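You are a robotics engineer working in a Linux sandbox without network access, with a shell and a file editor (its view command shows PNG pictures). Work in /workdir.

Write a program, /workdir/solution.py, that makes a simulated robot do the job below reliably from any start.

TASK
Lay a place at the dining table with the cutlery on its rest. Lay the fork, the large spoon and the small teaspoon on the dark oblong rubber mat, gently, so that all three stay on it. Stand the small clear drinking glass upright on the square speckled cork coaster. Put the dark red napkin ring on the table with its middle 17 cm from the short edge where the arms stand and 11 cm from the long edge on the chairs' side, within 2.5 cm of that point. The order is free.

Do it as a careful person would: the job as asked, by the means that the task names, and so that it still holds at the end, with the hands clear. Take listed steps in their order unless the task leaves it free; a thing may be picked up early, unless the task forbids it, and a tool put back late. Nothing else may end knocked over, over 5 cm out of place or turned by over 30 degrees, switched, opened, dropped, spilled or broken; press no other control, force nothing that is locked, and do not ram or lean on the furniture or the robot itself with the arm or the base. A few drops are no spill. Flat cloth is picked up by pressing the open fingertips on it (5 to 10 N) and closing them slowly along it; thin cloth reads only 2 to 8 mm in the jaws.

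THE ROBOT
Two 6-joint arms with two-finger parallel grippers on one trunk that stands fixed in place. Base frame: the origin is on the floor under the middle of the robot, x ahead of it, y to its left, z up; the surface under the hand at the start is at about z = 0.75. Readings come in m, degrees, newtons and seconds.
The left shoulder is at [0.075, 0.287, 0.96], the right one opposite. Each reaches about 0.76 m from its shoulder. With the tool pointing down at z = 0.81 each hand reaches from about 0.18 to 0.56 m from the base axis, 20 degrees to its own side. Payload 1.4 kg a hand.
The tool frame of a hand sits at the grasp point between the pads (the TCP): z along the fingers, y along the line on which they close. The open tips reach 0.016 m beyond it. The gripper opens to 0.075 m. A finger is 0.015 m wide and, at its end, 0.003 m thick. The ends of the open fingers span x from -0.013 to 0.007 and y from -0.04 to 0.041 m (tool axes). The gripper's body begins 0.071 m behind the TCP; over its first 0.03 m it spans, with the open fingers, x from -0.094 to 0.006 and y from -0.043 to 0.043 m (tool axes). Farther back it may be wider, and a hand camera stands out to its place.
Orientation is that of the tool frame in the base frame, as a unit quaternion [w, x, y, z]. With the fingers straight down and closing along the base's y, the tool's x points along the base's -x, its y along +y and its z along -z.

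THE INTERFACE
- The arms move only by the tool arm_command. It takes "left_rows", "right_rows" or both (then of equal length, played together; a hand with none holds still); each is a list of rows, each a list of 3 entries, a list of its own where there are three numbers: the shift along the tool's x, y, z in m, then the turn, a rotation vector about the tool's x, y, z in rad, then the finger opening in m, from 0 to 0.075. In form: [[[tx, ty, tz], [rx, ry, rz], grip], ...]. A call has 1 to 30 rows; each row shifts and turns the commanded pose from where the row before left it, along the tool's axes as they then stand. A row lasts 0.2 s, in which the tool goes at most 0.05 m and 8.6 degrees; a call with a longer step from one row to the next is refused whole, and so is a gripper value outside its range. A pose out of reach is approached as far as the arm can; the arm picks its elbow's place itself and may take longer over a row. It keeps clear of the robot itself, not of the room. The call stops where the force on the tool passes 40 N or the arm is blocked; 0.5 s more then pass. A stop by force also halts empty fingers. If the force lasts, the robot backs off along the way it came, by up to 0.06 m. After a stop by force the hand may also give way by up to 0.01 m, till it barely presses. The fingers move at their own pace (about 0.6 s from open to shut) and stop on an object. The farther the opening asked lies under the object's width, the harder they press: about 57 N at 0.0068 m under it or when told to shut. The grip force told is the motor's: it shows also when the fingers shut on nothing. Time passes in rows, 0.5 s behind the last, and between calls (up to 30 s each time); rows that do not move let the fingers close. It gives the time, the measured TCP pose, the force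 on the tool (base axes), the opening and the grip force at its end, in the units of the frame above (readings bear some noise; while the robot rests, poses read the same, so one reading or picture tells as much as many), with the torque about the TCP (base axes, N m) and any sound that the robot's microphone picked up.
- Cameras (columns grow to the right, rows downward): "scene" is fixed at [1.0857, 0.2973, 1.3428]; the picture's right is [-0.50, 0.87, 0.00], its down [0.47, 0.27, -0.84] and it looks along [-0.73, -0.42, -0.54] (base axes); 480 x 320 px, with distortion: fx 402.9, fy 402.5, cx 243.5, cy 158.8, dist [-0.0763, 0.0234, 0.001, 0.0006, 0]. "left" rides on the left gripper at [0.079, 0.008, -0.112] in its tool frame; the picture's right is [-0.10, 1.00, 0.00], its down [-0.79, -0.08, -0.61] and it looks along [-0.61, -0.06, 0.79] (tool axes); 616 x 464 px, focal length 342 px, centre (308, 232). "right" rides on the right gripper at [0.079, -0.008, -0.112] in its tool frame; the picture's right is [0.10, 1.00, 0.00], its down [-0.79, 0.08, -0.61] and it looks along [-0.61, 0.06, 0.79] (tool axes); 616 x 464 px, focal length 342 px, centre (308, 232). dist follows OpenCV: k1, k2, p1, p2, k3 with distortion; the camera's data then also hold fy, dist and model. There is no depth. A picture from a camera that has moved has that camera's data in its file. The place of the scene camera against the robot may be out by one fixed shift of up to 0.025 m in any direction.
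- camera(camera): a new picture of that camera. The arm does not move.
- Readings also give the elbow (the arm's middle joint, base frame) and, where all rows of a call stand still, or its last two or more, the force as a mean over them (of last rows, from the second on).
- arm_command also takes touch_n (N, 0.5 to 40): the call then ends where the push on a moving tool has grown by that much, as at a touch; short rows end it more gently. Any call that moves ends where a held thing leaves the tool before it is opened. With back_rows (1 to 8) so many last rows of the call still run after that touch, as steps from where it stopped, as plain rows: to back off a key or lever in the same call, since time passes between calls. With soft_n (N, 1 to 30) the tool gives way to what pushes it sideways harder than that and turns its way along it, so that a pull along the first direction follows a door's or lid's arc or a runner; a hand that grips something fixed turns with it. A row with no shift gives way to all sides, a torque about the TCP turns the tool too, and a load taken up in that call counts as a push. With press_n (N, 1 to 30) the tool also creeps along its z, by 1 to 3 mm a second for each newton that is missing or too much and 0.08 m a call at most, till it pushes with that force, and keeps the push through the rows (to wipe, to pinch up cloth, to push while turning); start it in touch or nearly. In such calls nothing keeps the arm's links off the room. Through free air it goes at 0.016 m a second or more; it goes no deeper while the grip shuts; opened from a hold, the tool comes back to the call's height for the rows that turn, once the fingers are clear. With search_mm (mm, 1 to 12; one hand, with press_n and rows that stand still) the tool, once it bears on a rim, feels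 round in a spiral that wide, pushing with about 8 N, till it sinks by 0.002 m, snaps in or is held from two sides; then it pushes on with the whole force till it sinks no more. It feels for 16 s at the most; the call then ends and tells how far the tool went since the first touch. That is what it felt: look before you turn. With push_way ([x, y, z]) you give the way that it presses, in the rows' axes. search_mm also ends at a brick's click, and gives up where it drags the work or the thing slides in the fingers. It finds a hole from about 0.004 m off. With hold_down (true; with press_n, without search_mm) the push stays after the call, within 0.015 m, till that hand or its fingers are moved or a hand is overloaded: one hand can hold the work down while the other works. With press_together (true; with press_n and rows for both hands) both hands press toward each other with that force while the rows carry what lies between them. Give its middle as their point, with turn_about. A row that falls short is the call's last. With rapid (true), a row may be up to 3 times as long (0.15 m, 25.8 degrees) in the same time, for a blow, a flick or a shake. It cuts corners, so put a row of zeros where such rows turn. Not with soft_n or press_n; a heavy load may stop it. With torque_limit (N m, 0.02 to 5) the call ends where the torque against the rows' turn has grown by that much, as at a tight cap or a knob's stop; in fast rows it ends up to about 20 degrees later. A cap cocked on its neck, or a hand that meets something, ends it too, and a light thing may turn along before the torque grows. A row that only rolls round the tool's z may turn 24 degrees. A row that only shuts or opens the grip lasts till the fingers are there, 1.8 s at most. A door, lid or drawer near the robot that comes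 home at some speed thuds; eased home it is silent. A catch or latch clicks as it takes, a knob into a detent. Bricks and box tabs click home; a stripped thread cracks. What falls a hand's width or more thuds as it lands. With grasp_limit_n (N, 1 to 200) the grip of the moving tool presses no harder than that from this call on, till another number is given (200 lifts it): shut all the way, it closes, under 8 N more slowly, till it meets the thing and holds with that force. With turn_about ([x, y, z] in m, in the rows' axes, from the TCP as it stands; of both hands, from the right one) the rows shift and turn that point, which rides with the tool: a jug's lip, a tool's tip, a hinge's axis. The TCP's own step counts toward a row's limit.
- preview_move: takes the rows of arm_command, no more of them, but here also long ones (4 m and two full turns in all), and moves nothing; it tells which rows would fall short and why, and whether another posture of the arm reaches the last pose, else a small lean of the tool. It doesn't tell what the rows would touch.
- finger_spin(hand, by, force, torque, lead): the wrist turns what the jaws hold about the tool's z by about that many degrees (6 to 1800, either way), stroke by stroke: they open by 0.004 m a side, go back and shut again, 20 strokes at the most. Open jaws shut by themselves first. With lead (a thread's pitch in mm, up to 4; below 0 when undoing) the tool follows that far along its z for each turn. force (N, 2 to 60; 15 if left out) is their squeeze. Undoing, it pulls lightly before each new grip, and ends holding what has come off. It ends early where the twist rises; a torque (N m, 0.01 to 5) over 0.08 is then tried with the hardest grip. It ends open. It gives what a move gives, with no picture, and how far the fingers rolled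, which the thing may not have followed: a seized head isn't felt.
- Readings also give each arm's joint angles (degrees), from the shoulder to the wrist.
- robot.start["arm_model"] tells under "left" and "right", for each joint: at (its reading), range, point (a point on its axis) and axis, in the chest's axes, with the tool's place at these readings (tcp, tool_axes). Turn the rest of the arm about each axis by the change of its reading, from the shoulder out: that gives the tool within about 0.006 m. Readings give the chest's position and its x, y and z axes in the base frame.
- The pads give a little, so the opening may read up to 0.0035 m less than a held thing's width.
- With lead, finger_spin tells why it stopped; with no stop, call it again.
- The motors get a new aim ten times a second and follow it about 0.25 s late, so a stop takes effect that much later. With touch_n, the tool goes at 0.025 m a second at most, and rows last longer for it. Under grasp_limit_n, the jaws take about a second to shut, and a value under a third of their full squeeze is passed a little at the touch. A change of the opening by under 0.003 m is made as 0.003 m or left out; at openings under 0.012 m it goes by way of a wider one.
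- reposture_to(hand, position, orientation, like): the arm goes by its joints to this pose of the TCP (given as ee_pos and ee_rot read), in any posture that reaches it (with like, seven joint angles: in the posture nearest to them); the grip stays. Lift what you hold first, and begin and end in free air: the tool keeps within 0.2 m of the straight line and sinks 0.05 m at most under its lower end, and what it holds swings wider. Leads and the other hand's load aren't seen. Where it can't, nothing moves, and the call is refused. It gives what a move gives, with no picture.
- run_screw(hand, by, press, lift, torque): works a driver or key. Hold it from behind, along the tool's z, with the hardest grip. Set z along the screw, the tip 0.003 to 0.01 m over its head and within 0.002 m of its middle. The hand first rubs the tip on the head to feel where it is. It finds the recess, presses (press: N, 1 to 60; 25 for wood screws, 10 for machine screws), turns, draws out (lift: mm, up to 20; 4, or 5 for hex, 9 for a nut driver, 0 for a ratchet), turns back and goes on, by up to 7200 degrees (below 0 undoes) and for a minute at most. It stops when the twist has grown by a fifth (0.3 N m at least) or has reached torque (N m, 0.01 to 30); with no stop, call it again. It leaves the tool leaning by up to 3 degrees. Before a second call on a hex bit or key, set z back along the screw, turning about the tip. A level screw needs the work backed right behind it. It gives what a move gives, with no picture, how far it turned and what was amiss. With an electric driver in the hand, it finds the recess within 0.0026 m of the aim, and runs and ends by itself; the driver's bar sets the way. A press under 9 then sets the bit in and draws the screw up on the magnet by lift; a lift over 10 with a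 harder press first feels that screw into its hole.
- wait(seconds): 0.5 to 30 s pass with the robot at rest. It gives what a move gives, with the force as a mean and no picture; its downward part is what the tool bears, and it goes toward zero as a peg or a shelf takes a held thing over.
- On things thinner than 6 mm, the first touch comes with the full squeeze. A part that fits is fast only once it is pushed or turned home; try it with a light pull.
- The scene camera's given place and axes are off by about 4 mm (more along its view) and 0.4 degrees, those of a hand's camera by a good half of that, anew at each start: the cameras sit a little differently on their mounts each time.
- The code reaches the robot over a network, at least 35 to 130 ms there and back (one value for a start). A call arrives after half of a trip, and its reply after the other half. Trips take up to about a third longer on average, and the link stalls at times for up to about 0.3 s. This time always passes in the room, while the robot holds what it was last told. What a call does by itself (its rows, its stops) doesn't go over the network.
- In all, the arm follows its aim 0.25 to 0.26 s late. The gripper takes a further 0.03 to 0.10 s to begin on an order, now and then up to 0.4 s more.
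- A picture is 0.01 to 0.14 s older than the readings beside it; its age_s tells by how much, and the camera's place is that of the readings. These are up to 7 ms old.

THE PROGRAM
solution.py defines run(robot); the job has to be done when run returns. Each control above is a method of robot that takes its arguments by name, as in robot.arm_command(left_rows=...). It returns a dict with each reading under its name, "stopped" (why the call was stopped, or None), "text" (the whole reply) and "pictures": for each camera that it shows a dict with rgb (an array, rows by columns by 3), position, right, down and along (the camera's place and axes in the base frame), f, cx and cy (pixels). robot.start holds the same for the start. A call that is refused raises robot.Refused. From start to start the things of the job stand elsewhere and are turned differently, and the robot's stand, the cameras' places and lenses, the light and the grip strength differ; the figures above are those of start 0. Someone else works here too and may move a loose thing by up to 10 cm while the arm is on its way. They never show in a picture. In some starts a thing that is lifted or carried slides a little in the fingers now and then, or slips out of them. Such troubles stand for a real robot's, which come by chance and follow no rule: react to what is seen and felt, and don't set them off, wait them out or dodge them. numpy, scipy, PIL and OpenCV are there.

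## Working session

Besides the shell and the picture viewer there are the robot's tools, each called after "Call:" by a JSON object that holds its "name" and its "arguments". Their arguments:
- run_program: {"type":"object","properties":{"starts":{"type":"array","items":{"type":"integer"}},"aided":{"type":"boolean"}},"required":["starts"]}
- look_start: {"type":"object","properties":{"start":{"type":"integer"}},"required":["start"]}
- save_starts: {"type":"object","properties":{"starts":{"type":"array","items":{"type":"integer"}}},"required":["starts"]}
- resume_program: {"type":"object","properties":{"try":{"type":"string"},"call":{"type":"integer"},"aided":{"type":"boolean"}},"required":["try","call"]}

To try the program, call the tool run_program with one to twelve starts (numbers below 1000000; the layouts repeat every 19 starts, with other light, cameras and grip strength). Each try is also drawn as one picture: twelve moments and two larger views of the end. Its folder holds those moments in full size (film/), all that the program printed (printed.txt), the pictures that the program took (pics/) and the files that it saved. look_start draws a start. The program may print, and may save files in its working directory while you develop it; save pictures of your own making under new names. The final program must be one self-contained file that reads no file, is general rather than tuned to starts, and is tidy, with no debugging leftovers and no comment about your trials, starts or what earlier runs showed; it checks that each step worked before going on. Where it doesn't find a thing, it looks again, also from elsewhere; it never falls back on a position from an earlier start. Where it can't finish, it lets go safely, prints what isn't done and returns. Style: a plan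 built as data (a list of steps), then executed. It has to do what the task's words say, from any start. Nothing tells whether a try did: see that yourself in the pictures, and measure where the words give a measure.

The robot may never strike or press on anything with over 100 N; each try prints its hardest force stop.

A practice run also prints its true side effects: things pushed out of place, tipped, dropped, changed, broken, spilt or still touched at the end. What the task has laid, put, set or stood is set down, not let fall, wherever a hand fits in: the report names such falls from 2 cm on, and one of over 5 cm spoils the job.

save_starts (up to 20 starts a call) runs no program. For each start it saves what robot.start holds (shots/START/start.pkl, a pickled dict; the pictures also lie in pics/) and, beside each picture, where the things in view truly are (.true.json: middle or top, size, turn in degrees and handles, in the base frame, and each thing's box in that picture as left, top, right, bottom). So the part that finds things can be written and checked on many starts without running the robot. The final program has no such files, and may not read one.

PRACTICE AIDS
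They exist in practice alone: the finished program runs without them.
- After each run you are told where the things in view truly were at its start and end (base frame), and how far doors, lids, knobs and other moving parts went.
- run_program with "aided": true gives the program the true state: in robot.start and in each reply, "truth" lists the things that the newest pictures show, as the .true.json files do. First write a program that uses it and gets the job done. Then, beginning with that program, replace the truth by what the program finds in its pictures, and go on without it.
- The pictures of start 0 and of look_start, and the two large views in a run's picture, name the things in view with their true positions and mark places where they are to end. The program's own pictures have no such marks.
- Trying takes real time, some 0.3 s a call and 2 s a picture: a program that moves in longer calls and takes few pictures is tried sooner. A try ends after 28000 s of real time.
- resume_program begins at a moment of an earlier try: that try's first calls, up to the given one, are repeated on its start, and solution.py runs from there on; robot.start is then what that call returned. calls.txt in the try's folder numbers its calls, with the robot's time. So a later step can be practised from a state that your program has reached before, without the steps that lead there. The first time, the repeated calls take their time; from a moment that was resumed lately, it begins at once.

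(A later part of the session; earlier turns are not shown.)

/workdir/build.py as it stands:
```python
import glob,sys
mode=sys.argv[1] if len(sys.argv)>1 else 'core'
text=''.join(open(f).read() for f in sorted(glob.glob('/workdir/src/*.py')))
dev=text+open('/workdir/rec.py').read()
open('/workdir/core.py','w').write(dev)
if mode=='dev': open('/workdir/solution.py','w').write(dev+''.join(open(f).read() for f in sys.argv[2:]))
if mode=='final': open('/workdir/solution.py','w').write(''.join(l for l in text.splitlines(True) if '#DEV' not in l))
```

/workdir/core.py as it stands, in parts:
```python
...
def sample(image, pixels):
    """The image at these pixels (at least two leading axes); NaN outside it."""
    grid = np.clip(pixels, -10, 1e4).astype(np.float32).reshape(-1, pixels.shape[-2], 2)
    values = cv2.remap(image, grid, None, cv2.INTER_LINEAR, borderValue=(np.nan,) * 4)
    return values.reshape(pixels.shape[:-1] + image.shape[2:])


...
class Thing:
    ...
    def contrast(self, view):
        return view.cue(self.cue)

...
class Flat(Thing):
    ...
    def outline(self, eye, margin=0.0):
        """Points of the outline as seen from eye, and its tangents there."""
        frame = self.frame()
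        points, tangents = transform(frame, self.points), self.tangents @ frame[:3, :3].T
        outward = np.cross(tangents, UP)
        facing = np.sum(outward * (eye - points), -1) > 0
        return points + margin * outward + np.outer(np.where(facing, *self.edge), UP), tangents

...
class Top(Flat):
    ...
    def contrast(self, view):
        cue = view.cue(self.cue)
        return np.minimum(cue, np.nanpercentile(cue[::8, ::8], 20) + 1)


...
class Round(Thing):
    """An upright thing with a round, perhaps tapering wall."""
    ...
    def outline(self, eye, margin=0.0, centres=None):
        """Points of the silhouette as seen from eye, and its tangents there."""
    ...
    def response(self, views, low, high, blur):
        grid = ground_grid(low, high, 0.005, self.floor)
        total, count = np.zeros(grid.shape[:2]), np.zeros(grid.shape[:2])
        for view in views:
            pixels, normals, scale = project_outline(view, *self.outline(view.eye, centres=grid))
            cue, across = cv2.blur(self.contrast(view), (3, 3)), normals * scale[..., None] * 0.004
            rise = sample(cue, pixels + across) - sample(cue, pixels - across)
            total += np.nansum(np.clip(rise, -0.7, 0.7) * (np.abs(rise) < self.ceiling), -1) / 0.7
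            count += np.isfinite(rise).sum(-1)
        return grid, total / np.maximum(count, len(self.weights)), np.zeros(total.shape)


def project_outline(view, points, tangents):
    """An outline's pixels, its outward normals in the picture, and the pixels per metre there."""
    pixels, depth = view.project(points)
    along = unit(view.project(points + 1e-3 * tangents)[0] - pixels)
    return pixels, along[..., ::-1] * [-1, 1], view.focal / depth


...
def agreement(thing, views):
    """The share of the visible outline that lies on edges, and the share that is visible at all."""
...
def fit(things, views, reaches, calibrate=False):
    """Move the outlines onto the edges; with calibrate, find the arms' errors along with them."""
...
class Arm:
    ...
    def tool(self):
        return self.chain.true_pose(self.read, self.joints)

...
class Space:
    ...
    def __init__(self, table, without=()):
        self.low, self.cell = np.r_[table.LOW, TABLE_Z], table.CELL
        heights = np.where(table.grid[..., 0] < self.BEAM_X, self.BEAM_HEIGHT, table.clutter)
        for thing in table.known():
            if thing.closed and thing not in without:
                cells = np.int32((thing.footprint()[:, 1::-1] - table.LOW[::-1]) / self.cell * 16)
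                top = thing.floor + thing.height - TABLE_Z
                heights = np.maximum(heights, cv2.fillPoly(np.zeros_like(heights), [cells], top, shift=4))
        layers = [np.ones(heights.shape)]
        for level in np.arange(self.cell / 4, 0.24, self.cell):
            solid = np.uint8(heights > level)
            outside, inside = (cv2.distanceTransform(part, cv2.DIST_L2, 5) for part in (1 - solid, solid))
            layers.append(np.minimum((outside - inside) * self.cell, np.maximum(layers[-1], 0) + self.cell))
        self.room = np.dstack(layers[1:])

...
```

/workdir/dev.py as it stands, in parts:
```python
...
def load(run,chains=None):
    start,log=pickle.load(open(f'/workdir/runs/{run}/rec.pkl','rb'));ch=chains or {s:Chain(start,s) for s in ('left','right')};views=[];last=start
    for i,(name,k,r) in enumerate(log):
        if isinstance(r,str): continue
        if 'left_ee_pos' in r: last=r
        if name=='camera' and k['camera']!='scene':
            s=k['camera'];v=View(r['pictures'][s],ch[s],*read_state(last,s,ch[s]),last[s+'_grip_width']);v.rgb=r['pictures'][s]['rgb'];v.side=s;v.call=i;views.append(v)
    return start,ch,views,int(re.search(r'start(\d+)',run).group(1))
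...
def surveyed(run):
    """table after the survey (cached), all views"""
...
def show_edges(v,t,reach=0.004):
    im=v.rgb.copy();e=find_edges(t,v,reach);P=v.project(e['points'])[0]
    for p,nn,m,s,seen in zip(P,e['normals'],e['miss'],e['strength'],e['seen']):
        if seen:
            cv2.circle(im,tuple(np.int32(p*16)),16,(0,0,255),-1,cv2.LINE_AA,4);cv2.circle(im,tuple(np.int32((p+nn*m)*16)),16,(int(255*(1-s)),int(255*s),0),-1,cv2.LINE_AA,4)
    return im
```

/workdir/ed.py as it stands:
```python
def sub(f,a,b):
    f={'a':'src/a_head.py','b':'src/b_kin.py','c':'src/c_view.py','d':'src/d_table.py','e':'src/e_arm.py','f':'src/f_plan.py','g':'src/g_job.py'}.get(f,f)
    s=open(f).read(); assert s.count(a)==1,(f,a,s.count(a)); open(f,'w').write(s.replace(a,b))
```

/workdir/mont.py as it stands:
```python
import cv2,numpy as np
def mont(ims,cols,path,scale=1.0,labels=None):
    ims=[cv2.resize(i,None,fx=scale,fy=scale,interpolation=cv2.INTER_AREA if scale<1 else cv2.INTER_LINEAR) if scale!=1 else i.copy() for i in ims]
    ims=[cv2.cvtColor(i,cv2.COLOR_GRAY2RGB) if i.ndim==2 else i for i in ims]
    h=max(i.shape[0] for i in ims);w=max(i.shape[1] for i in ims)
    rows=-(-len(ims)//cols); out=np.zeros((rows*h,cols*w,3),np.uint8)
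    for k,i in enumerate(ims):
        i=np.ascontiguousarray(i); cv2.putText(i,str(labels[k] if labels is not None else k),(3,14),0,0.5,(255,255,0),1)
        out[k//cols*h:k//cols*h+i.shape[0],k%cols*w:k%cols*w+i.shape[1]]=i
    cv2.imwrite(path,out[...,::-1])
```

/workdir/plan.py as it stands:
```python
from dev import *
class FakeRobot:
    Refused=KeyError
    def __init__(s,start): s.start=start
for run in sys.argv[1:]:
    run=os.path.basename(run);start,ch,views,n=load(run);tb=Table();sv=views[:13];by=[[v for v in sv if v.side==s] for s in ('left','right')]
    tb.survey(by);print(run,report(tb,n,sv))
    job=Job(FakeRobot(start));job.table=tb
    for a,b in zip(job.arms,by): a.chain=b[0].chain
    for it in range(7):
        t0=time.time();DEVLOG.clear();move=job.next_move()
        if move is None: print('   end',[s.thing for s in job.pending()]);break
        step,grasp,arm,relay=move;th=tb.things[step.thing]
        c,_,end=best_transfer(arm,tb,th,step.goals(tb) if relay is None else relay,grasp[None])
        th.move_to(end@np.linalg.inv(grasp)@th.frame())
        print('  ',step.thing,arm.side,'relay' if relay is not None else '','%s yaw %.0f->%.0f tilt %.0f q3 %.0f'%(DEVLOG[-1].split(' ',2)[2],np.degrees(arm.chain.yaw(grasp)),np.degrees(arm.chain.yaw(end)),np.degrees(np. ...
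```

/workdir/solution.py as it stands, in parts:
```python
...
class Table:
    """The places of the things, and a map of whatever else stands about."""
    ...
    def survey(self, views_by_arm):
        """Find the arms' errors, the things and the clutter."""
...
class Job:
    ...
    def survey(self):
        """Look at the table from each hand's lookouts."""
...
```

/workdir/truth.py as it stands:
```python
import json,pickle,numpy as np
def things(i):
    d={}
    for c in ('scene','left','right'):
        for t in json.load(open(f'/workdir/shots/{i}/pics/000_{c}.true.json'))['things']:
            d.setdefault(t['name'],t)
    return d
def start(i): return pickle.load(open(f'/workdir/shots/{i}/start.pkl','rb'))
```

```bash
cd /workdir && free -m; cat /sys/fs/cgroup/memory.max /sys/fs/cgroup/memory.events /sys/fs/cgroup/memory.peak 2>/dev/null; ls -la --time-style=full-iso runs/019_start*/printed.txt runs/019_start*/solution.py | awk '{print $5,$7,$9}' | head -30; /usr/bin/time -v python3 plan.py 019_start40 2>&1 | egrep "Maximum res|Elapsed|User time" || true; python3 - <<'E'
import resource,sys
sys.argv=['x']
from dev import *
def m(s): print(s,resource.getrusage(resource.RUSAGE_SELF).ru_maxrss//1024,'MB')
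m('import')
start,ch,views,n=load('019_start40');m('load %d'%len(views))
tb=Table();sv=views[:13];by=[[v for v in sv if v.side==s] for s in ('left','right')]
tb.survey(by);m('survey')
E
```

```text
               total        used        free      shared  buff/cache   available
Mem:            3984         329        3484          13         396        3654
Swap:              0           0           0
0 18:17:36.273593814 runs/019_start40/printed.txt
64943 18:17:35.889593795 runs/019_start40/solution.py
742 18:28:15.089624353 runs/019_start46/printed.txt
64943 18:17:36.496316528 runs/019_start46/solution.py
0 18:17:02.121592181 runs/019_start47/printed.txt
64943 18:17:01.837645293 runs/019_start47/solution.py
144 18:29:49.146532930 runs/019_start48/printed.txt
64943 18:17:00.087249594 runs/019_start48/solution.py
55 18:23:00.771104444 runs/019_start49/printed.txt
64943 18:17:32.975540802 runs/019_start49/solution.py
0 18:16:37.413591000 runs/019_start53/printed.txt
64943 18:16:37.029157395 runs/019_start53/solution.py
0 18:16:37.313735369 runs/019_start54/printed.txt
64943 18:16:36.917768489 runs/019_start54/solution.py
0 18:17:01.865600594 runs/019_start55/printed.txt
64943 18:17:01.507887971 runs/019_start55/solution.py
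39 18:21:54.337606151 runs/019_start64/printed.txt
64943 18:17:36.630530378 runs/019_start64/solution.py
0 18:16:37.581545388 runs/019_start69/printed.txt
64943 18:16:37.241789482 runs/019_start69/solution.py
0 18:16:37.725591015 runs/019_start70/printed.txt
64943 18:16:37.434942020 runs/019_start70/solution.py
117 18:21:04.165603752 runs/019_start71/printed.txt
64943 18:17:01.699650297 runs/019_start71/solution.py
import 78 MB
load 47 338 MB
survey 752 MB
```

```bash
cd /workdir && python3 - <<'E'
from ed import sub
sub('c','''            pixels, normals, scale = project_outline(view, *self.outline(view.eye, centres=grid))
            cue, across = cv2.blur(self.contrast(view), (3, 3)), normals * scale[..., None] * 0.004
            rise = sample(cue, pixels + across) - sample(cue, pixels - across)
            total += np.nansum(np.clip(rise, -0.7, 0.7) * (np.abs(rise) < self.ceiling), -1) / 0.7
            count += np.isfinite(rise).sum(-1)
''','''            cue = cv2.blur(self.contrast(view), (3, 3))
            for row, centres in enumerate(grid):
                pixels, normals, scale = project_outline(view, *self.outline(view.eye, centres=centres))
                across = normals * scale[..., None] * 0.004
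                rise = sample(cue, pixels + across) - sample(cue, pixels - across)
                total[row] += np.nansum(np.clip(rise, -0.7, 0.7) * (np.abs(rise) < self.ceiling), -1) / 0.7
                count[row] += np.isfinite(rise).sum(-1)
''')
sub('f','layers = [np.ones(heights.shape)]','layers = [np.ones(heights.shape, np.float32)]')
E
python3 build.py dev; python3 mem.py | head -8; grep -v "locate .* 13 " runs/019_start46/dev.txt | sed -n '/choose fork/,$p' | cut -c1-200 | tail -n +90 | egrep "^(==|down|shut|survey|lifted)" | paste - - - | cut -c1-230; python3 - <<'E'
from dev import *
start,ch,views,n=load('019_start46')
vs=[v for v in views if v.call in range(88,100) or v.call in range(108,118) or 190<v.call<204]
mont([v.rgb for v in vs],3,'v/a.png',0.8,[str(v.call) for v in vs])
E
```

```text
fit  16 MB 0.2s
fit  20 MB 0.3s
fit  23 MB 0.6s
map_clutter  71 MB 0.7s
tab(-8 7 -1)0.86 mat(0 -7 -1)1.00 coa(3 3 -1)0.91 for(-1 1 -1)0.98 spo(-2 1 -1)0.96 tea(2 -0 -1)0.93 rin(5 -1 0)0.84 gla(1 -3 -0)0.89
goals  67 MB 0.2s
best_transfer  36 MB 0.1s
best_transfer  36 MB 0.2s
== fork left  yaw 0 tilt 32	down d[-3.7, -0.1, 10.9] r[0.5, 0.2, -0.5] F[-4, 3, 7] w33.8	shut d[0.2, 4.2, 4.2] r[1.8, -0.6, -0.6] F[-2, 2, 6] w0.0
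== fork right  yaw -0 tilt 32	down d[-2.6, -1.5, 5.0] r[-0.4, 0.0, 0.3] F[-8, -7, 15] w33.8	shut d[-1.2, 13.4, 5.5] r[2.2, -0.3, 1.7] F[-6, -1, 12] w0.0
== fork right  yaw 0 tilt 0	down d[1.0, -0.6, 8.6] r[0.2, -0.5, -0.1] F[-3, -3, 10] w33.8	shut d[2.5, 11.5, 8.3] r[3.3, -0.7, -0.0] F[-2, -2, 8] w0.0
== fork left  yaw 0 tilt 8	down d[0.5, -0.2, 9.0] r[0.0, 0.1, -0.1] F[3, -4, 7] w34.2	shut d[0.0, 11.9, 9.1] r[2.6, 0.8, -0.0] F[2, -2, 8] w0.0
== fork right  yaw -0 tilt 16	down d[-0.6, 0.6, 6.4] r[0.2, -0.3, 0.2] F[-2, -2, 12] w33.8	shut d[0.8, 13.7, 6.7] r[3.1, -0.7, 0.6] F[-3, 0, 10] w0.0
survey [7, 6] {'table': [205, -309], 'mat': [373, -16], 'coaster': [241, 133], 'pill box': [422, 383], 'fork': [364, -84], 'spoon': [354, -46], 'teaspoon': [371, 14], 'ring': [384, -196], 'glass': [23	== fork left  yaw 1 tilt 32	d
shut d[-1.9, 11.9, 9.8] r[3.7, 0.0, -0.1] F[-1, 0, 10] w0.0	== fork right  yaw -0 tilt 32	down d[-1.4, 0.1, 5.8] r[-0.0, -0.3, 0.3] F[-8, -4, 15] w33.8
shut d[0.5, 14.8, 6.3] r[2.5, -0.9, 1.9] F[-4, -1, 11] w0.0	== fork left  yaw 0 tilt 16	down d[-0.1, -2.2, 9.1] r[-0.3, -0.0, -0.1] F[-1, 0, 6] w33.8
shut d[3.8, 1.3, 3.2] r[0.3, -0.6, -0.0] F[-2, 2, 3] w0.0	== fork right  yaw 0 tilt 0	down d[-3.7, -1.5, 9.5] r[-0.3, 0.7, 0.0] F[-2, -2, 10] w33.8
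shut d[-2.1, 12.3, 9.4] r[2.7, 0.3, 0.4] F[-4, -1, 8] w0.0	== fork right  yaw 1 tilt 16	down d[-0.5, 0.7, 7.5] r[0.2, -0.2, 0.1] F[-1, 0, 11] w33.8
shut d[0.9, 13.7, 7.7] r[3.0, -0.7, 0.9] F[-3, 0, 9] w0.0	== fork left  yaw 0 tilt 32	down d[0.4, -2.5, 9.9] r[-0.2, -0.1, -0.2] F[-1, -2, 8] w34.2
shut d[0.5, 11.8, 9.9] r[3.6, -0.7, 0.0] F[-2, 2, 9] w0.0	== fork right  yaw -0 tilt 32	down d[-1.3, -0.8, 5.9] r[-0.2, -0.1, 0.2] F[-4, -2, 13] w33.8
shut d[-0.2, 13.4, 6.2] r[2.1, -1.0, 1.5] F[-6, 0, 11] w0.0	== fork left  yaw 0 tilt 16	down d[-0.6, -1.3, 9.0] r[0.3, 0.3, -0.2] F[2, -4, 7] w34.2
shut d[-0.8, 10.4, 9.1] r[2.6, 0.7, -0.0] F[2, 0, 7] w0.0	== fork right  yaw -0 tilt 0	down d[0.1, 0.3, 9.5] r[-0.1, -0.1, -0.0] F[0, -1, 9] w33.8
shut d[1.6, 11.7, 9.4] r[3.2, -0.3, 0.1] F[-1, 0, 8] w0.0	== fork right  yaw 1 tilt 16	down d[-4.9, -2.5, 7.6] r[-0.5, 0.7, 0.3] F[-6, -4, 12] w33.8
shut d[-3.7, 12.9, 7.7] r[2.5, 0.4, 1.0] F[-5, 0, 10] w0.0	== fork left  yaw 0 tilt 32	down d[2.2, -5.7, 0.6] r[-1.0, -0.6, -0.1] F[-1, 0, 3] w33.8
shut d[2.6, -5.9, -0.3] r[-1.0, -0.8, -0.0] F[-1, 0, 3] w11.4	lifted d[2.8, -5.2, 21.2] r[-0.3, -0.2, -0.0] F[0, 0, -3] w11.4	down d[1.1, -1.5, -1.1] r[-0.2, 0.2, 0.2] F[-1, 0, 2] w11.0
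survey [7, 6] {'table': [206, -306], 'mat': [375, -14], 'coaster': [243, 135], 'pill box': [426, 386], 'fork': [395, -19], 'spoon': [356, -46], 'teaspoon': [373, 14], 'ring': [383, -195], 'glass': [23		
```

View /workdir/v/a.png

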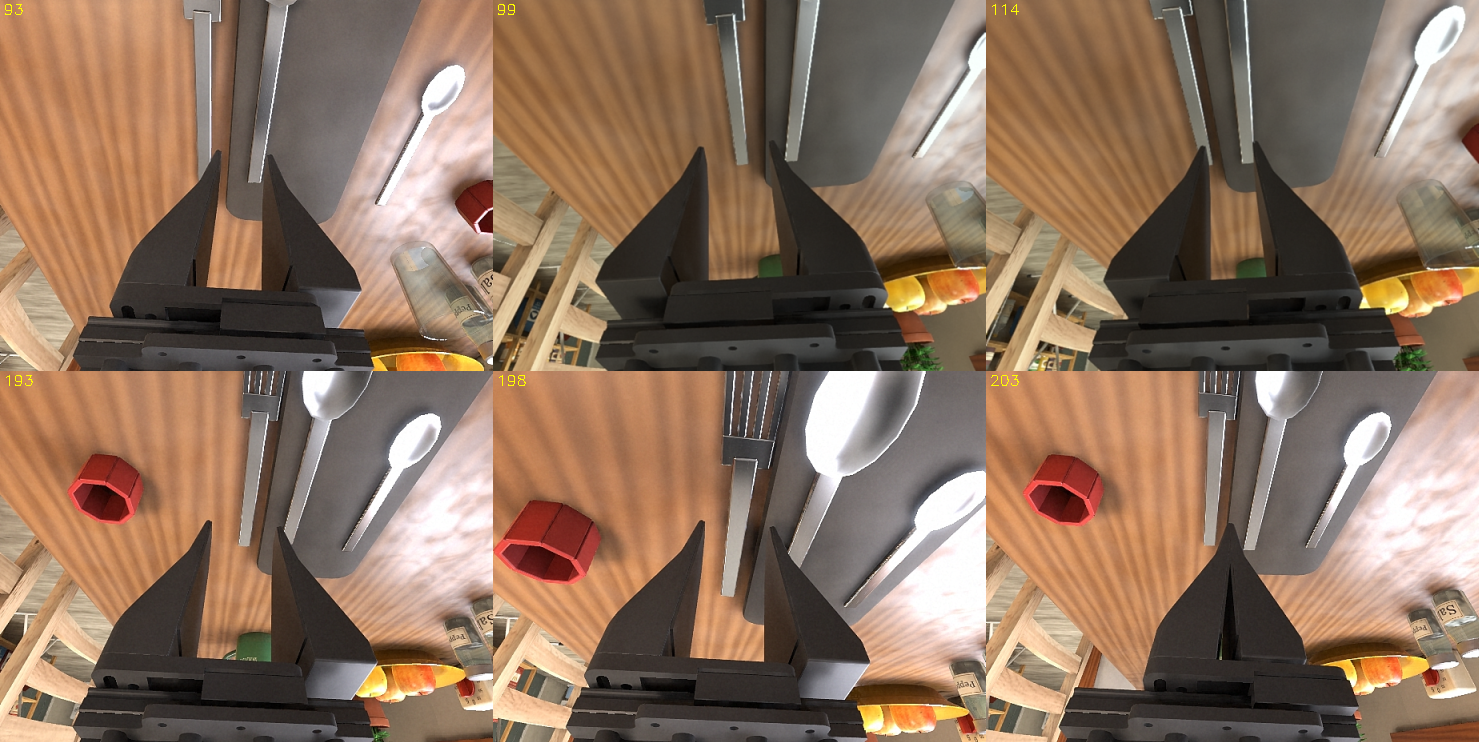

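```bash
cd /workdir && grep -v "locate .* 13 " runs/019_start48/dev.txt | egrep -v "^(travel|near|shut|lifted)" | cut -c1-250 | head -64; grep "locate glass 13" runs/019_start48/dev.txt; echo ---49; grep -B8 -A12 '!!' runs/019_start49/dev.txt | cut -c1-250; echo ---71;  grep -B8 -A6 '!! ' runs/019_start71/dev.txt | cut -c1-250 | head -24; grep survey runs/019_start71/dev.txt
```

```text
survey [7, 6] {'table': [233, -259], 'mat': [403, 30], 'coaster': [274, 190], 'pill box': [458, 428], 'fork': [384, -69], 'spoon': [385, -130], 'teaspoon': [511, 226], 'ring': [396, 191], 'glass': [590, 103]}
choose spoon ['1.3', '0.0']
== spoon right  yaw 1 tilt 0
  locate spoon 1 ['1.14'] [-2.4  2.1]
  locate spoon 1 ['1.14'] [-0.2 -0.2]
down d[-0.3, -0.2, -0.2] r[-0.1, 0.2, 0.1] F[-2, -1, 4] w33.7
STOPPED 66  0.022] | right_ft_force: [0.4, 0.7, 0.9] | right_wrist_torque: [0.02, 0.01, -0.02] | right_grip_width: 0.0 | right_finger_force: 40.2 | right_joint angles: [24.6, 39.1, 0.0, 96.6, 42.7, 88.0, 24.1] | right_elbow: [0.2299, -0.222, 1.1651] 
!! 68 the spoon slipped out of the fingers
  locate spoon 1 ['1.14'] [-0.2  2.3]
choose spoon ['1.1', '0.4']
== spoon right  yaw 1 tilt 16
  locate spoon 1 ['1.14'] [-0.5  0.1]
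  locate spoon 1 ['1.10'] [ 0.4 -0.9]
down d[-0.9, -0.4, -1.7] r[-0.1, 0.2, -0.2] F[-3, -1, 5] w34.0
  locate mat 1 ['1.14'] [-1.4  1.6]
down d[-0.4, -0.1, 0.7] r[0.1, 0.0, -0.1] F[1, 1, 2] w11.2
  locate mat 1 ['1.14'] [2.7 0.3]
  locate spoon 1 ['1.04'] [-2.8 -0.2]
choose fork ['0.5', '0.5']
== fork left  yaw 1 tilt 16
  locate fork 1 ['1.15'] [-1.7 -6.5]
  locate fork 1 ['1.10'] [-1.8  0.8]
down d[-0.9, -0.8, -1.9] r[-0.0, -0.1, 0.0] F[-2, 3, 1] w33.7
  locate mat 1 ['1.09'] [ 0.1 -4. ]
down d[-0.7, -1.8, 4.4] r[-0.1, -0.2, -0.1] F[-1, 1, 4] w11.2
  locate mat 1 ['1.10'] [ 0.6 -2.5]
  locate fork 1 ['1.13'] [ 1.2 -2.9]
choose teaspoon ['0.7', 'inf']
== teaspoon left  yaw 6 tilt 16
  locate teaspoon 1 ['1.14'] [-0.9  0.7]
  locate teaspoon 1 ['0.15', '0.84', '0.00'] [ 59.5 -55.6]
!! 133 the teaspoon has been moved
  locate teaspoon 1 ['1.15'] [ 1.5 -3.1]
choose teaspoon ['6.4', 'inf', '10.5', 'inf']
choose ring ['0.5', '0.9']
== ring left  yaw -80 tilt 28
  locate ring 1 ['1.15'] [-5.   2.5]
  locate ring 1 ['1.15'] [-1.3 -0.6]
  locate ring 1 ['1.09'] [-0.1 -0.2]
down d[-1.0, -0.8, 0.1] r[-0.1, 0.2, -0.1] F[-4, 1, 1] w66.3
down d[1.0, -4.0, 5.3] r[-0.9, -0.5, -0.3] F[1, 0, 2] w43.2
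  locate ring 1 ['1.15'] [ 4.3 -3.3]
choose teaspoon ['6.1', 'inf', '10.5', 'inf']
choose glass ['0.8', '3.4']
== glass left  yaw -30 tilt 28
  locate glass 1 ['1.04'] [ 0.9 -2.4]
  locate glass 1 ['1.01'] [-0.4 -0.2]
  locate glass 1 ['1.05'] [-1.  -1.2]
down d[1.1, -1.4, 1.1] r[-0.2, -0.3, -0.1] F[0, -1, -2] w75.1
  locate coaster 1 ['0.92', '0.00', '0.00'] [-3.2 -1.3]
down d[-3.6, 0.5, -0.3] r[0.2, 0.6, 0.4] F[0, 0, 8] w56.4
  locate coaster 1 ['0.91', '0.00', '0.00'] [0.6 0.9]
  locate glass 1 ['0.85', '0.00', '0.00'] [-1.1 -2.2]
choose teaspoon ['0.6', 'inf']
== teaspoon left  yaw 5 tilt 16
  locate teaspoon 1 ['1.15'] [3.5 0.6]
  locate teaspoon 1 ['1.14'] [-1.7 -0.1]
down d[0.1, -2.8, -0.8] r[-0.2, -0.5, 0.0] F[-1, 0, 1] w33.7
  locate mat 1 ['1.14'] [-0.   0.8]
down d[-0.9, -2.2, 1.7] r[-0.3, -0.3, -0.3] F[2, -1, 3] w9.5
  locate mat 1 ['1.15'] [ 0.4 -0.1]
  locate teaspoon 1 ['1.11'] [ 2.  -7.3]
survey [7, 6] {'table': [232, -260], 'mat': [400, 30], 'coaster': [272, 189], 'pill box': [454, 430], 'fork': [423, 28], 'spoon': [386, 2], 'teaspoon': [403, 53], 'ring': [407, -147]}
survey [7, 6] {'table': [233, -259], 'mat': [402, 30], 'coaster': [275, 190], 'pill box': [460, 431], 'fork': [424, 27], 'spoon': [388, 2], 'teaspoon': [405, 53], 'ring': [409, -147]}
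  locate glass 13 ['0.93', '0.34', '0.29'] [589.3 102.6]
  locate glass 13 ['0.61', '0.46', '0.38'] [-0.  -0.4]
  locate glass 13 ['0.61', '0.46', '0.38'] [-0.  -0.4]
  locate glass 13 ['0.16', '0.54', '0.42'] [269.7 187.3]
  locate glass 13 ['0.16', '0.54', '0.42'] [269.7 187.3]
  locate glass 13 ['0.50', '0.33', '0.26'] [269.2 188.8]
  locate glass 13 ['0.50', '0.33', '0.26'] [269.2 188.8]
  locate glass 13 ['0.04', '0.43', '0.38'] [269.9 199. ]
  locate glass 13 ['0.04', '0.43', '0.38'] [269.9 199. ]
  locate glass 13 ['0.17', '0.53', '0.44'] [269.7 187.8]
  locate glass 13 ['0.17', '0.53', '0.44'] [269.7 187.8]
  locate glass 13 ['0.52', '0.46', '0.34'] [268.2 189.5]
  locate glass 13 ['0.52', '0.46', '0.34'] [268.2 189.5]
  locate glass 13 ['0.47', '0.37', '0.34'] [267.3 190.4]
  locate glass 13 ['0.47', '0.37', '0.34'] [267.3 190.4]
---49
near d[2.6, 0.5, 3.4] r[0.2, -0.4, -0.1] F[-8, -5, -1] w74.5
  locate glass 1 ['0.94', '0.79', '0.00'] [-0.1 -2.7]
near d[0.0, -0.4, -0.7] r[0.0, 0.3, -0.0] F[-6, -3, 1] w74.5
  locate glass 1 ['0.84', '0.00'] [-1.3 -0.3]
down d[-0.5, -0.3, -0.9] r[0.1, 0.0, -0.0] F[1, 2, -3] w74.5
shut d[1.6, 0.3, 0.8] r[0.3, -0.3, 0.1] F[-6, -3, 0] w57.0
lifted d[1.2, 1.1, 24.7] r[0.1, 0.0, 0.1] F[0, 0, -4] w57.0
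preview right hand would fall short: row 27, 28 (row 27: the arm would meet the other arm; short by 0.009 m and 0.0 degrees; no clear posture reaches the last pose from here; it does with the tool turned by [5.0, 12.0, 8.0] degrees about the base axe
!! 198 no free way was found for the right arm
travel right 73 top 0.849
near d[-0.7, 0.6, -0.2] r[-0.1, 0.1, 0.2] F[-1, 0, 0] w57.0
down d[-0.3, 0.9, 2.3] r[-0.1, 0.3, -0.0] F[-1, 0, 4] w57.0
  locate glass 1 ['1.04'] [1.2 1. ]
choose glass ['0.0', '0.8']
== glass left  yaw 70 tilt 0
travel right 97 top 0.980
travel left 68 top 0.980
  locate glass 1 ['0.93', '0.79', '0.00'] [-2.7 -5.5]
near d[-3.5, 2.9, -2.7] r[0.2, 0.8, 0.3] F[-5, 1, 0] w74.9
  locate glass 1 ['0.77', '0.00', '0.00'] [-0.4 -0.1]
near d[-2.0, 1.7, -1.6] r[0.2, 0.5, -0.1] F[-5, 2, 0] w74.9
---71
  locate spoon 1 ['1.13'] [-1.3  2.1]
choose fork ['0.2', '0.2']
== fork right  yaw -1 tilt 8
travel right 17 top 0.853
  locate fork 1 ['1.15'] [-0.5 -1.8]
near d[0.4, 1.0, 0.1] r[0.1, -0.1, -0.1] F[-1, -1, 2] w34.4
  locate fork 1 ['0.15', '0.00', '0.00'] [-0.   6.3]
  locate fork 1 ['0.22', '0.00', '0.00'] [ 4.1 -1.9]
!! 87 the fork is not to be seen where it was
  locate fork 1 ['0.15', '0.00', '0.00'] [0. 2.]
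  locate fork 1 ['0.19', '0.00', '0.00'] [2.7 0.9]
!!! 92 the fork is not to be seen where it was
travel right 57 top 0.980
travel left 15 top 0.990
  locate mat 13 ['1.05'] [-0.4  0.4]
  locate table 13 ['0.98'] [-3.2  1.8]
  locate coaster 13 ['1.02'] [-4.   0.3]
  locate pill box 13 ['1.09'] [-3.3  1.7]
survey [7, 6] {'table': [184, -260], 'mat': [361, 25], 'coaster': [293, 221], 'pill box': [429, 423], 'fork': [340, -74], 'spoon': [339, -134], 'teaspoon': [481, 166], 'ring': [397, 326], 'glass': [594, 141]}
survey [7, 6] {'table': [181, -261], 'mat': [361, 24], 'coaster': [292, 221], 'pill box': [427, 422], 'fork': [282, -53], 'spoon': [346, -4], 'teaspoon': [480, 166], 'ring': [395, 325], 'glass': [594, 142]}
survey [7, 6] {'table': [186, -261], 'mat': [361, 24], 'coaster': [293, 220], 'pill box': [428, 423], 'fork': [383, 26], 'spoon': [347, -3], 'teaspoon': [364, 57], 'ring': [362, -157], 'glass': [291, 220]}
```

```bash
cd /workdir && python3 - <<'E'
from dev import *
tb,views,n=surveyed('019_start48')
for v in views:
    pass
calls=[v.call for v in views];print(calls[13:50])
idx=[i for i,v in enumerate(views) if 95<v.call<128 or 205<v.call<232]
ims=[views[i].rgb for i in idx[:9]];lab=[str(views[i].call) for i in idx[:9]]
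mont(ims,3,'v/a.png',0.8,lab)
g=tb.things['glass'];g.place=np.array([.270,.189,0]);g.floor=.756
sv=views[-13:];ims=[];lab=[]
fit([g],sv,(0.008,0.006,0.004,0.003));print(g.place,agreement(g,sv))
for v in sv:
    a=agreement(g,[v])
    if a[1]>0.1: ims.append(show_edges(v,g));lab.append('%d %.2f %.2f'%(v.call,*a))
mont(ims,3,'v/b.png',0.8,lab)
E
```

```text
[57, 62, 71, 75, 80, 87, 96, 102, 109, 116, 123, 127, 132, 135, 139, 143, 147, 159, 163, 168, 173, 184, 191, 195, 199, 206, 214, 218, 222, 226, 230, 234, 238, 242, 248, 252, 256]
[0.3 0.2 0. ] (np.float64(0.4040576233105226), np.float64(1.0))
```

View /workdir/v/a.png

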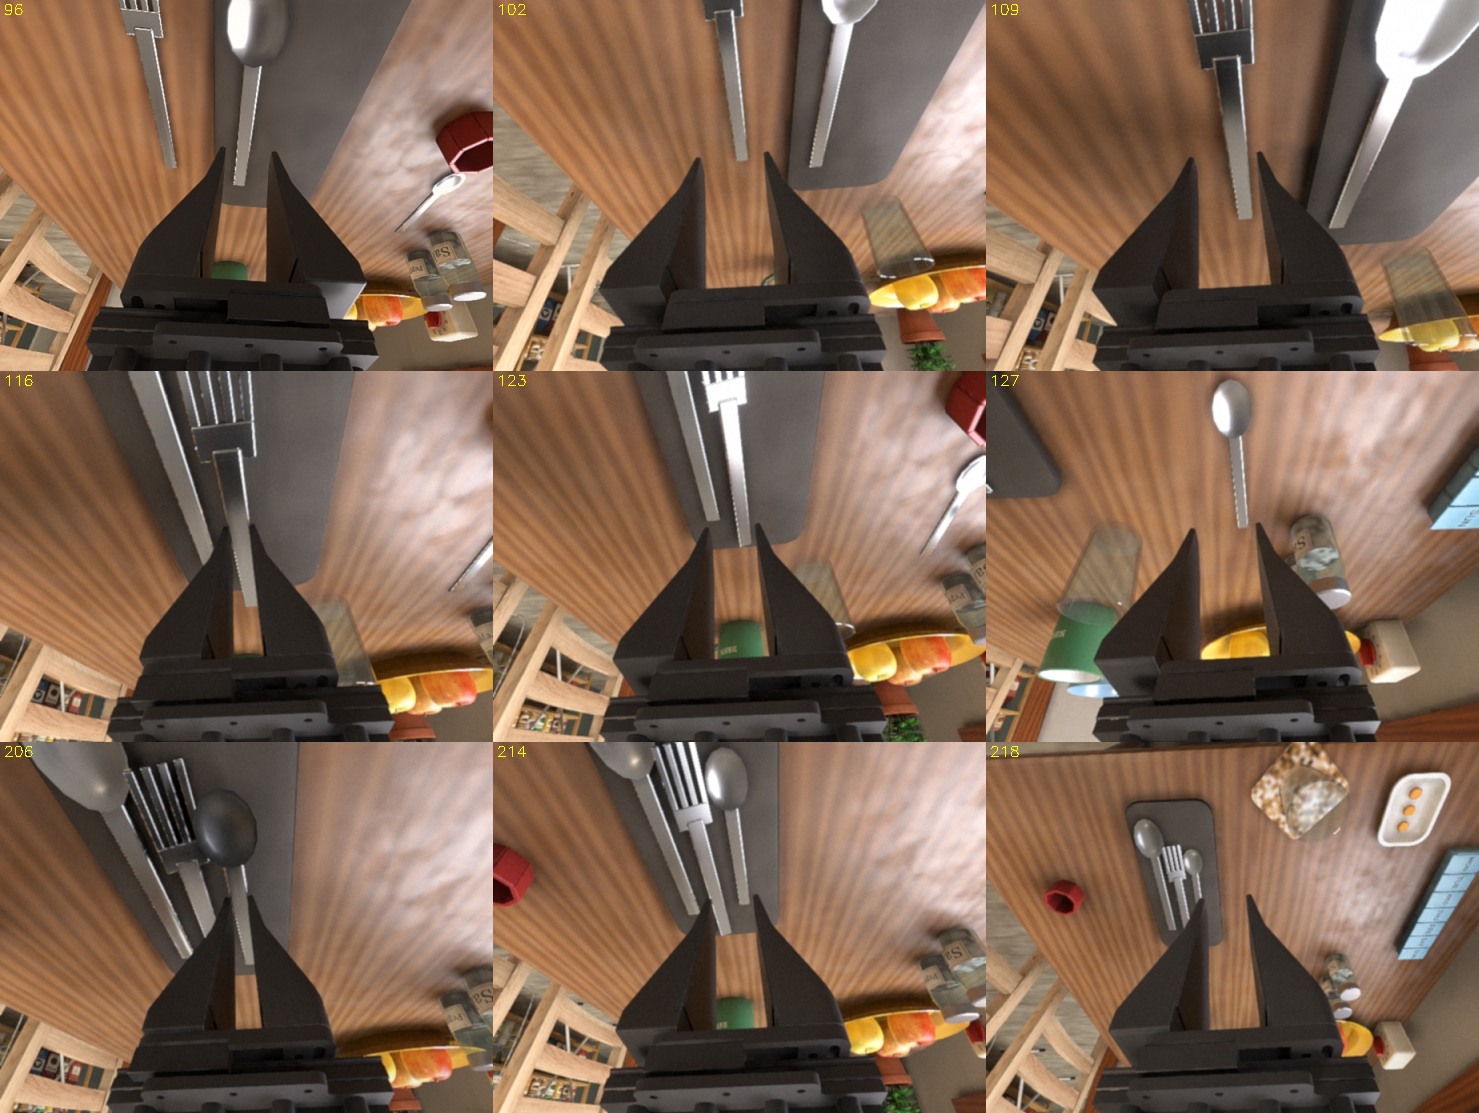

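View /workdir/v/b.png

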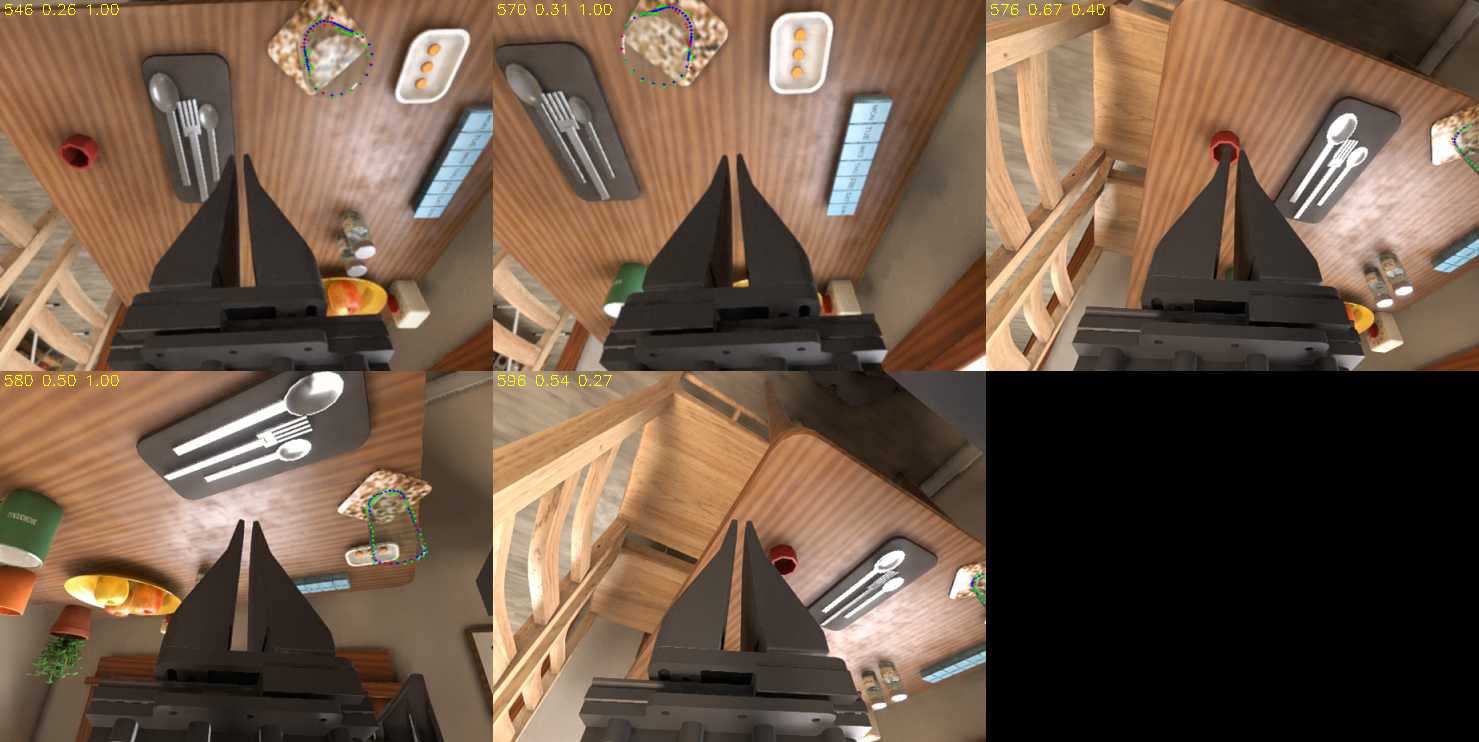

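```bash
cd /workdir; grep -h "slipped\|moved\|not to be" runs/01[0189]*/printed.txt | sort | uniq -c; for r in runs/018* runs/019*; do echo -n "$(basename $r): "; grep "locate glass 13" $r/dev.txt 2>/dev/null | tail -1 | cut -c19-50; done; cat > t32.py <<'E'
from dev import *
# glass-on-coaster: cue study. positives = last survey, negatives = first survey with the glass put on the coaster's middle
data=[]
for run in sys.argv[1:]:
    run=os.path.basename(run)
    if not os.path.exists(f'runs/{run}/rec.pkl'): continue
    tb,views,n=surveyed(run);first=views[:13];last=views[-13:]
    if [v.side for v in last]!=[v.side for v in first]: continue
    c=tb.things['coaster'];g=replace(tb.things['glass'],place=np.r_[c.place[:2],0],floor=.756)
    fit([tb.things['mat'],c,tb.things['table'],tb.things['pill box']],first+last,(0.004,0.003),calibrate=True)
    out=[]
    for vs in (last,first):
        o=[]
        for blur,cue in ((0,(10,0,0,0)),(1.5,(14,0,0,0)),(0,(6,0,0,5)),(0,(10,0,0,-4)),(0,(10,0.6,0,0)),(0,(12,1.2,0,0)),(0,(7,1.0,0,4))):
            Round.contrast=lambda s,v:(cv2.GaussianBlur(v.cue(cue),(0,0),blur) if blur else v.cue(cue))
            t=replace(g);fit([t],vs,(0.008,0.006,0.004,0.003));o.append('%.2f'%agreement(t,vs)[0])
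        out.append(' '.join(o));del Round.contrast
    print(run[-2:],' | '.join(out),flush=True)
E
(OMP_NUM_THREADS=1 python3 t32.py runs/018* runs/019_start4[07] > /tmp/p1.txt 2>&1 &) ; OMP_NUM_THREADS=1 python3 t32.py runs/019_start{48,49,5?,6?,71} > /tmp/p2.txt 2>&1; sleep 10; cat /tmp/p1.txt /tmp/p2.txt
```

```text
      1 Looking round again: the fork is not to be seen where it was.
      1 Looking round again: the glass is not to be seen where it was.
      1 Looking round again: the spoon is not to be seen where it was.
      1 Trying again: the fork has been moved.
      1 Trying again: the fork is not to be seen where it was.
      2 Trying again: the fork slipped out of the fingers.
      6 Trying again: the glass has been moved.
      2 Trying again: the ring has been moved.
      2 Trying again: the spoon has been moved.
      2 Trying again: the spoon is not to be seen where it was.
      2 Trying again: the spoon slipped out of the fingers.
      1 Trying again: the teaspoon has been moved.
018_start38: ['0.70', '0.54', '0.39'] [ 3.4 -
018_start39: ['0.80', '0.63', '0.39'] [ 0.9 -
018_start41: ['0.73', '0.59', '0.37'] [ 0.  -
018_start42: ['0.76', '0.62', '0.36'] [ 2.6 -
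018_start43: ['0.74', '0.58', '0.38'] [ 2.  -
018_start44: ['0.75', '0.51', '0.39'] [-4.  -
019_start40: ['0.76', '0.61', '0.38'] [ 1.1 -
019_start46: ['0.82', '0.66', '0.38'] [0.9 1.
019_start47: ['0.70', '0.41', '0.37'] [ 0.2 -
019_start48: ['0.47', '0.37', '0.34'] [267.3 
019_start49: ['0.77', '0.61', '0.32'] [ 2.1 -
019_start53: ['0.84', '0.70', '0.38'] [ 4.3 -
019_start54: ['0.17', '0.64', '0.40'] [300.7 
019_start55: ['0.74', '0.60', '0.39'] [ 2.4 -
019_start64: ['0.73', '0.59', '0.40'] [ 2.2 -
019_start69: ['0.71', '0.56', '0.39'] [-3.2 -
019_start70: 019_start71: ['0.71', '0.43', '0.42'] [ 2.8 -
38 0.52 0.54 0.47 0.60 0.59 0.61 0.54 | 0.19 0.19 0.22 0.16 0.16 0.20 0.23
39 0.65 0.64 0.54 0.66 0.67 0.69 0.57 | 0.20 0.20 0.17 0.16 0.17 0.17 0.17
41 0.56 0.54 0.49 0.60 0.62 0.66 0.57 | 0.20 0.19 0.22 0.16 0.20 0.19 0.22
42 0.58 0.58 0.50 0.66 0.65 0.69 0.55 | 0.21 0.24 0.20 0.19 0.21 0.23 0.18
43 0.56 0.59 0.51 0.60 0.63 0.64 0.58 | 0.24 0.23 0.22 0.18 0.22 0.24 0.23
44 0.57 0.55 0.44 0.60 0.60 0.63 0.47 | 0.30 0.29 0.30 0.24 0.24 0.28 0.24
40 0.59 0.57 0.52 0.63 0.63 0.67 0.56 | 0.23 0.20 0.23 0.15 0.21 0.24 0.22
47 0.38 0.49 0.33 0.58 0.56 0.60 0.48 | 0.28 0.27 0.26 0.19 0.27 0.28 0.27
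48 0.45 0.45 0.31 0.51 0.46 0.56 0.42 | 0.25 0.25 0.27 0.18 0.23 0.27 0.26
49 0.61 0.61 0.51 0.62 0.63 0.65 0.56 | 0.18 0.21 0.16 0.20 0.17 0.19 0.15
53 0.69 0.69 0.61 0.71 0.73 0.75 0.62 | 0.23 0.18 0.17 0.15 0.19 0.19 0.18
54 0.65 0.64 0.56 0.64 0.68 0.70 0.62 | 0.26 0.22 0.29 0.22 0.22 0.21 0.26
55 0.55 0.57 0.43 0.57 0.54 0.57 0.46 | 0.27 0.24 0.26 0.24 0.27 0.23 0.25
64 0.56 0.56 0.48 0.58 0.61 0.64 0.58 | 0.27 0.24 0.22 0.17 0.21 0.23 0.22
69 0.60 0.60 0.50 0.65 0.59 0.63 0.54 | 0.30 0.28 0.33 0.21 0.28 0.27 0.28
71 0.58 0.52 0.49 0.54 0.57 0.60 0.51 | 0.23 0.26 0.27 0.21 0.24 0.22 0.26
```

```bash
cd /workdir && cat > t33.py <<'E'
from dev import *
CUES=[((10,0,0,0),1.8),((12,1.2,0,0),1.8),((12,1.2,0,-4),1.8),((12,1.2,0,-4),2.4),((12,.6,0,-3),2.2),((14,1.5,0,-6),2.6)]
for run in sys.argv[1:]:
    run=os.path.basename(run)
    if not os.path.exists(f'runs/{run}/rec.pkl'): continue
    tb,views,n=surveyed(run);first=views[:13];last=views[-13:];g0=tb.things['glass']
    c=tb.things['coaster'];g=replace(g0,place=np.r_[c.place[:2],0],floor=.756)
    fit([tb.things['mat'],c,tb.things['table'],tb.things['pill box']],first+last,(0.004,0.003),calibrate=True)
    near=[v for v in views[13:-13] if np.linalg.norm(v.tool[:2,3]-g0.place[:2])<0.05 and v.tool[2,3]<.9]
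    out=[]
    for th,vs in ((g,last),(g,first),(g0,first),(g0,near[:1]),(g0,near[-1:])):
        o=[]
        for cue,ceil in CUES:
            if not vs: continue
            t=replace(th,cue=cue,ceiling=ceil);fit([t],vs,(0.008,0.006,0.004,0.003));o.append('%2.0f'%(100*agreement(t,vs)[0]))
        out.append(' '.join(o))
    print(run[-2:],' | '.join(out),flush=True)
E
(OMP_NUM_THREADS=1 python3 t33.py runs/018* runs/019_start4[07] > /tmp/p1.txt 2>&1 &) ; OMP_NUM_THREADS=1 python3 t33.py runs/019_start{48,49,5?,6?,71} > /tmp/p2.txt 2>&1; sleep 5; cat /tmp/p1.txt /tmp/p2.txt
```

```text
38 52 61 71 71 63 74 | 19 20 11 11 21 13 | 87 87 88 89 91 85 | 75 76 75 75 76 76 | 74 60 66 66 62 67
39 65 69 74 74 73 77 | 20 17 11 11 17 10 | 88 89 91 91 94 88 | 17 17 19 19 19 23 | 21 20 22 22 24 28
41 56 66 71 72 68 78 | 20 19 14 14 20 17 | 92 94 92 92 94 90 | 11  8 11 16 11 15 |  6  9 15 15 11 26
42 58 69 76 76 72 80 | 21 23 17 17 23 17 | 94 96 94 94 95 94 | 89 85 81 83 85 80 | 75 75 70 74 79 72
43 56 64 72 72 66 76 | 24 24 17 17 22 19 | 88 91 91 91 93 88 | 96 100 96 96 96 97 | 89 88 86 88 88 86
44 57 63 65 65 66 68 | 30 28 19 17 22 18 | 85 84 89 89 93 86 | 79 82 93 93 98 90 | 87 85 76 76 75 73
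40 59 67 70 70 67 74 | 23 24 12 12 17 15 | 89 89 88 87 91 87 | 71 76 71 74 74 71 | 60 65 66 66 70 67
47 38 60 68 68 62 69 | 28 28 18 18 25 18 | 87 90 89 89 94 85 | 93 100 99 99 99 98 | 89 87 89 93 90 93
48 45 56 59 59 59 64 | 25 27 20 20 21 19 | 92 94 92 92 96 92 | 91 94 91 91 92 91 | 89 91 90 90 90 88
49 61 65 69 69 66 72 | 18 19 16 15 19 16 | 90 91 91 91 92 89 | 69 84 85 85 85 87 | 64 63 61 65 63 67
53 69 75 82 83 78 86 | 23 19 11 11 18 16 | 88 88 86 85 90 85 | 86 90 93 96 96 96 | 71 74 67 71 67 72
54 65 70 75 75 72 79 | 26 21 22 23 23 23 | 83 86 78 78 80 76 | 76 85 77 76 77 82 | 63 68 70 70 73 76
55 55 57 59 59 62 67 | 27 23 21 21 27 22 | 87 91 82 82 85 82 | 90 93 82 86 91 88 | 68 79 68 68 71 68
64 56 64 69 69 65 73 | 27 23 14 14 19 16 | 87 87 88 89 91 88 | 68 73 73 73 71 73 | 59 61 51 51 58 54
69 60 63 67 67 71 66 | 30 27 12 12 26 14 | 87 91 93 93 94 91 | 80 95 91 91 91 93 | 93 96 92 92 93 93
71 58 60 63 63 62 67 | 23 22 20 20 20 17 | 89 92 91 92 95 89 | 88 95 93 93 93 95 | 89 91 87 87 88 89
```

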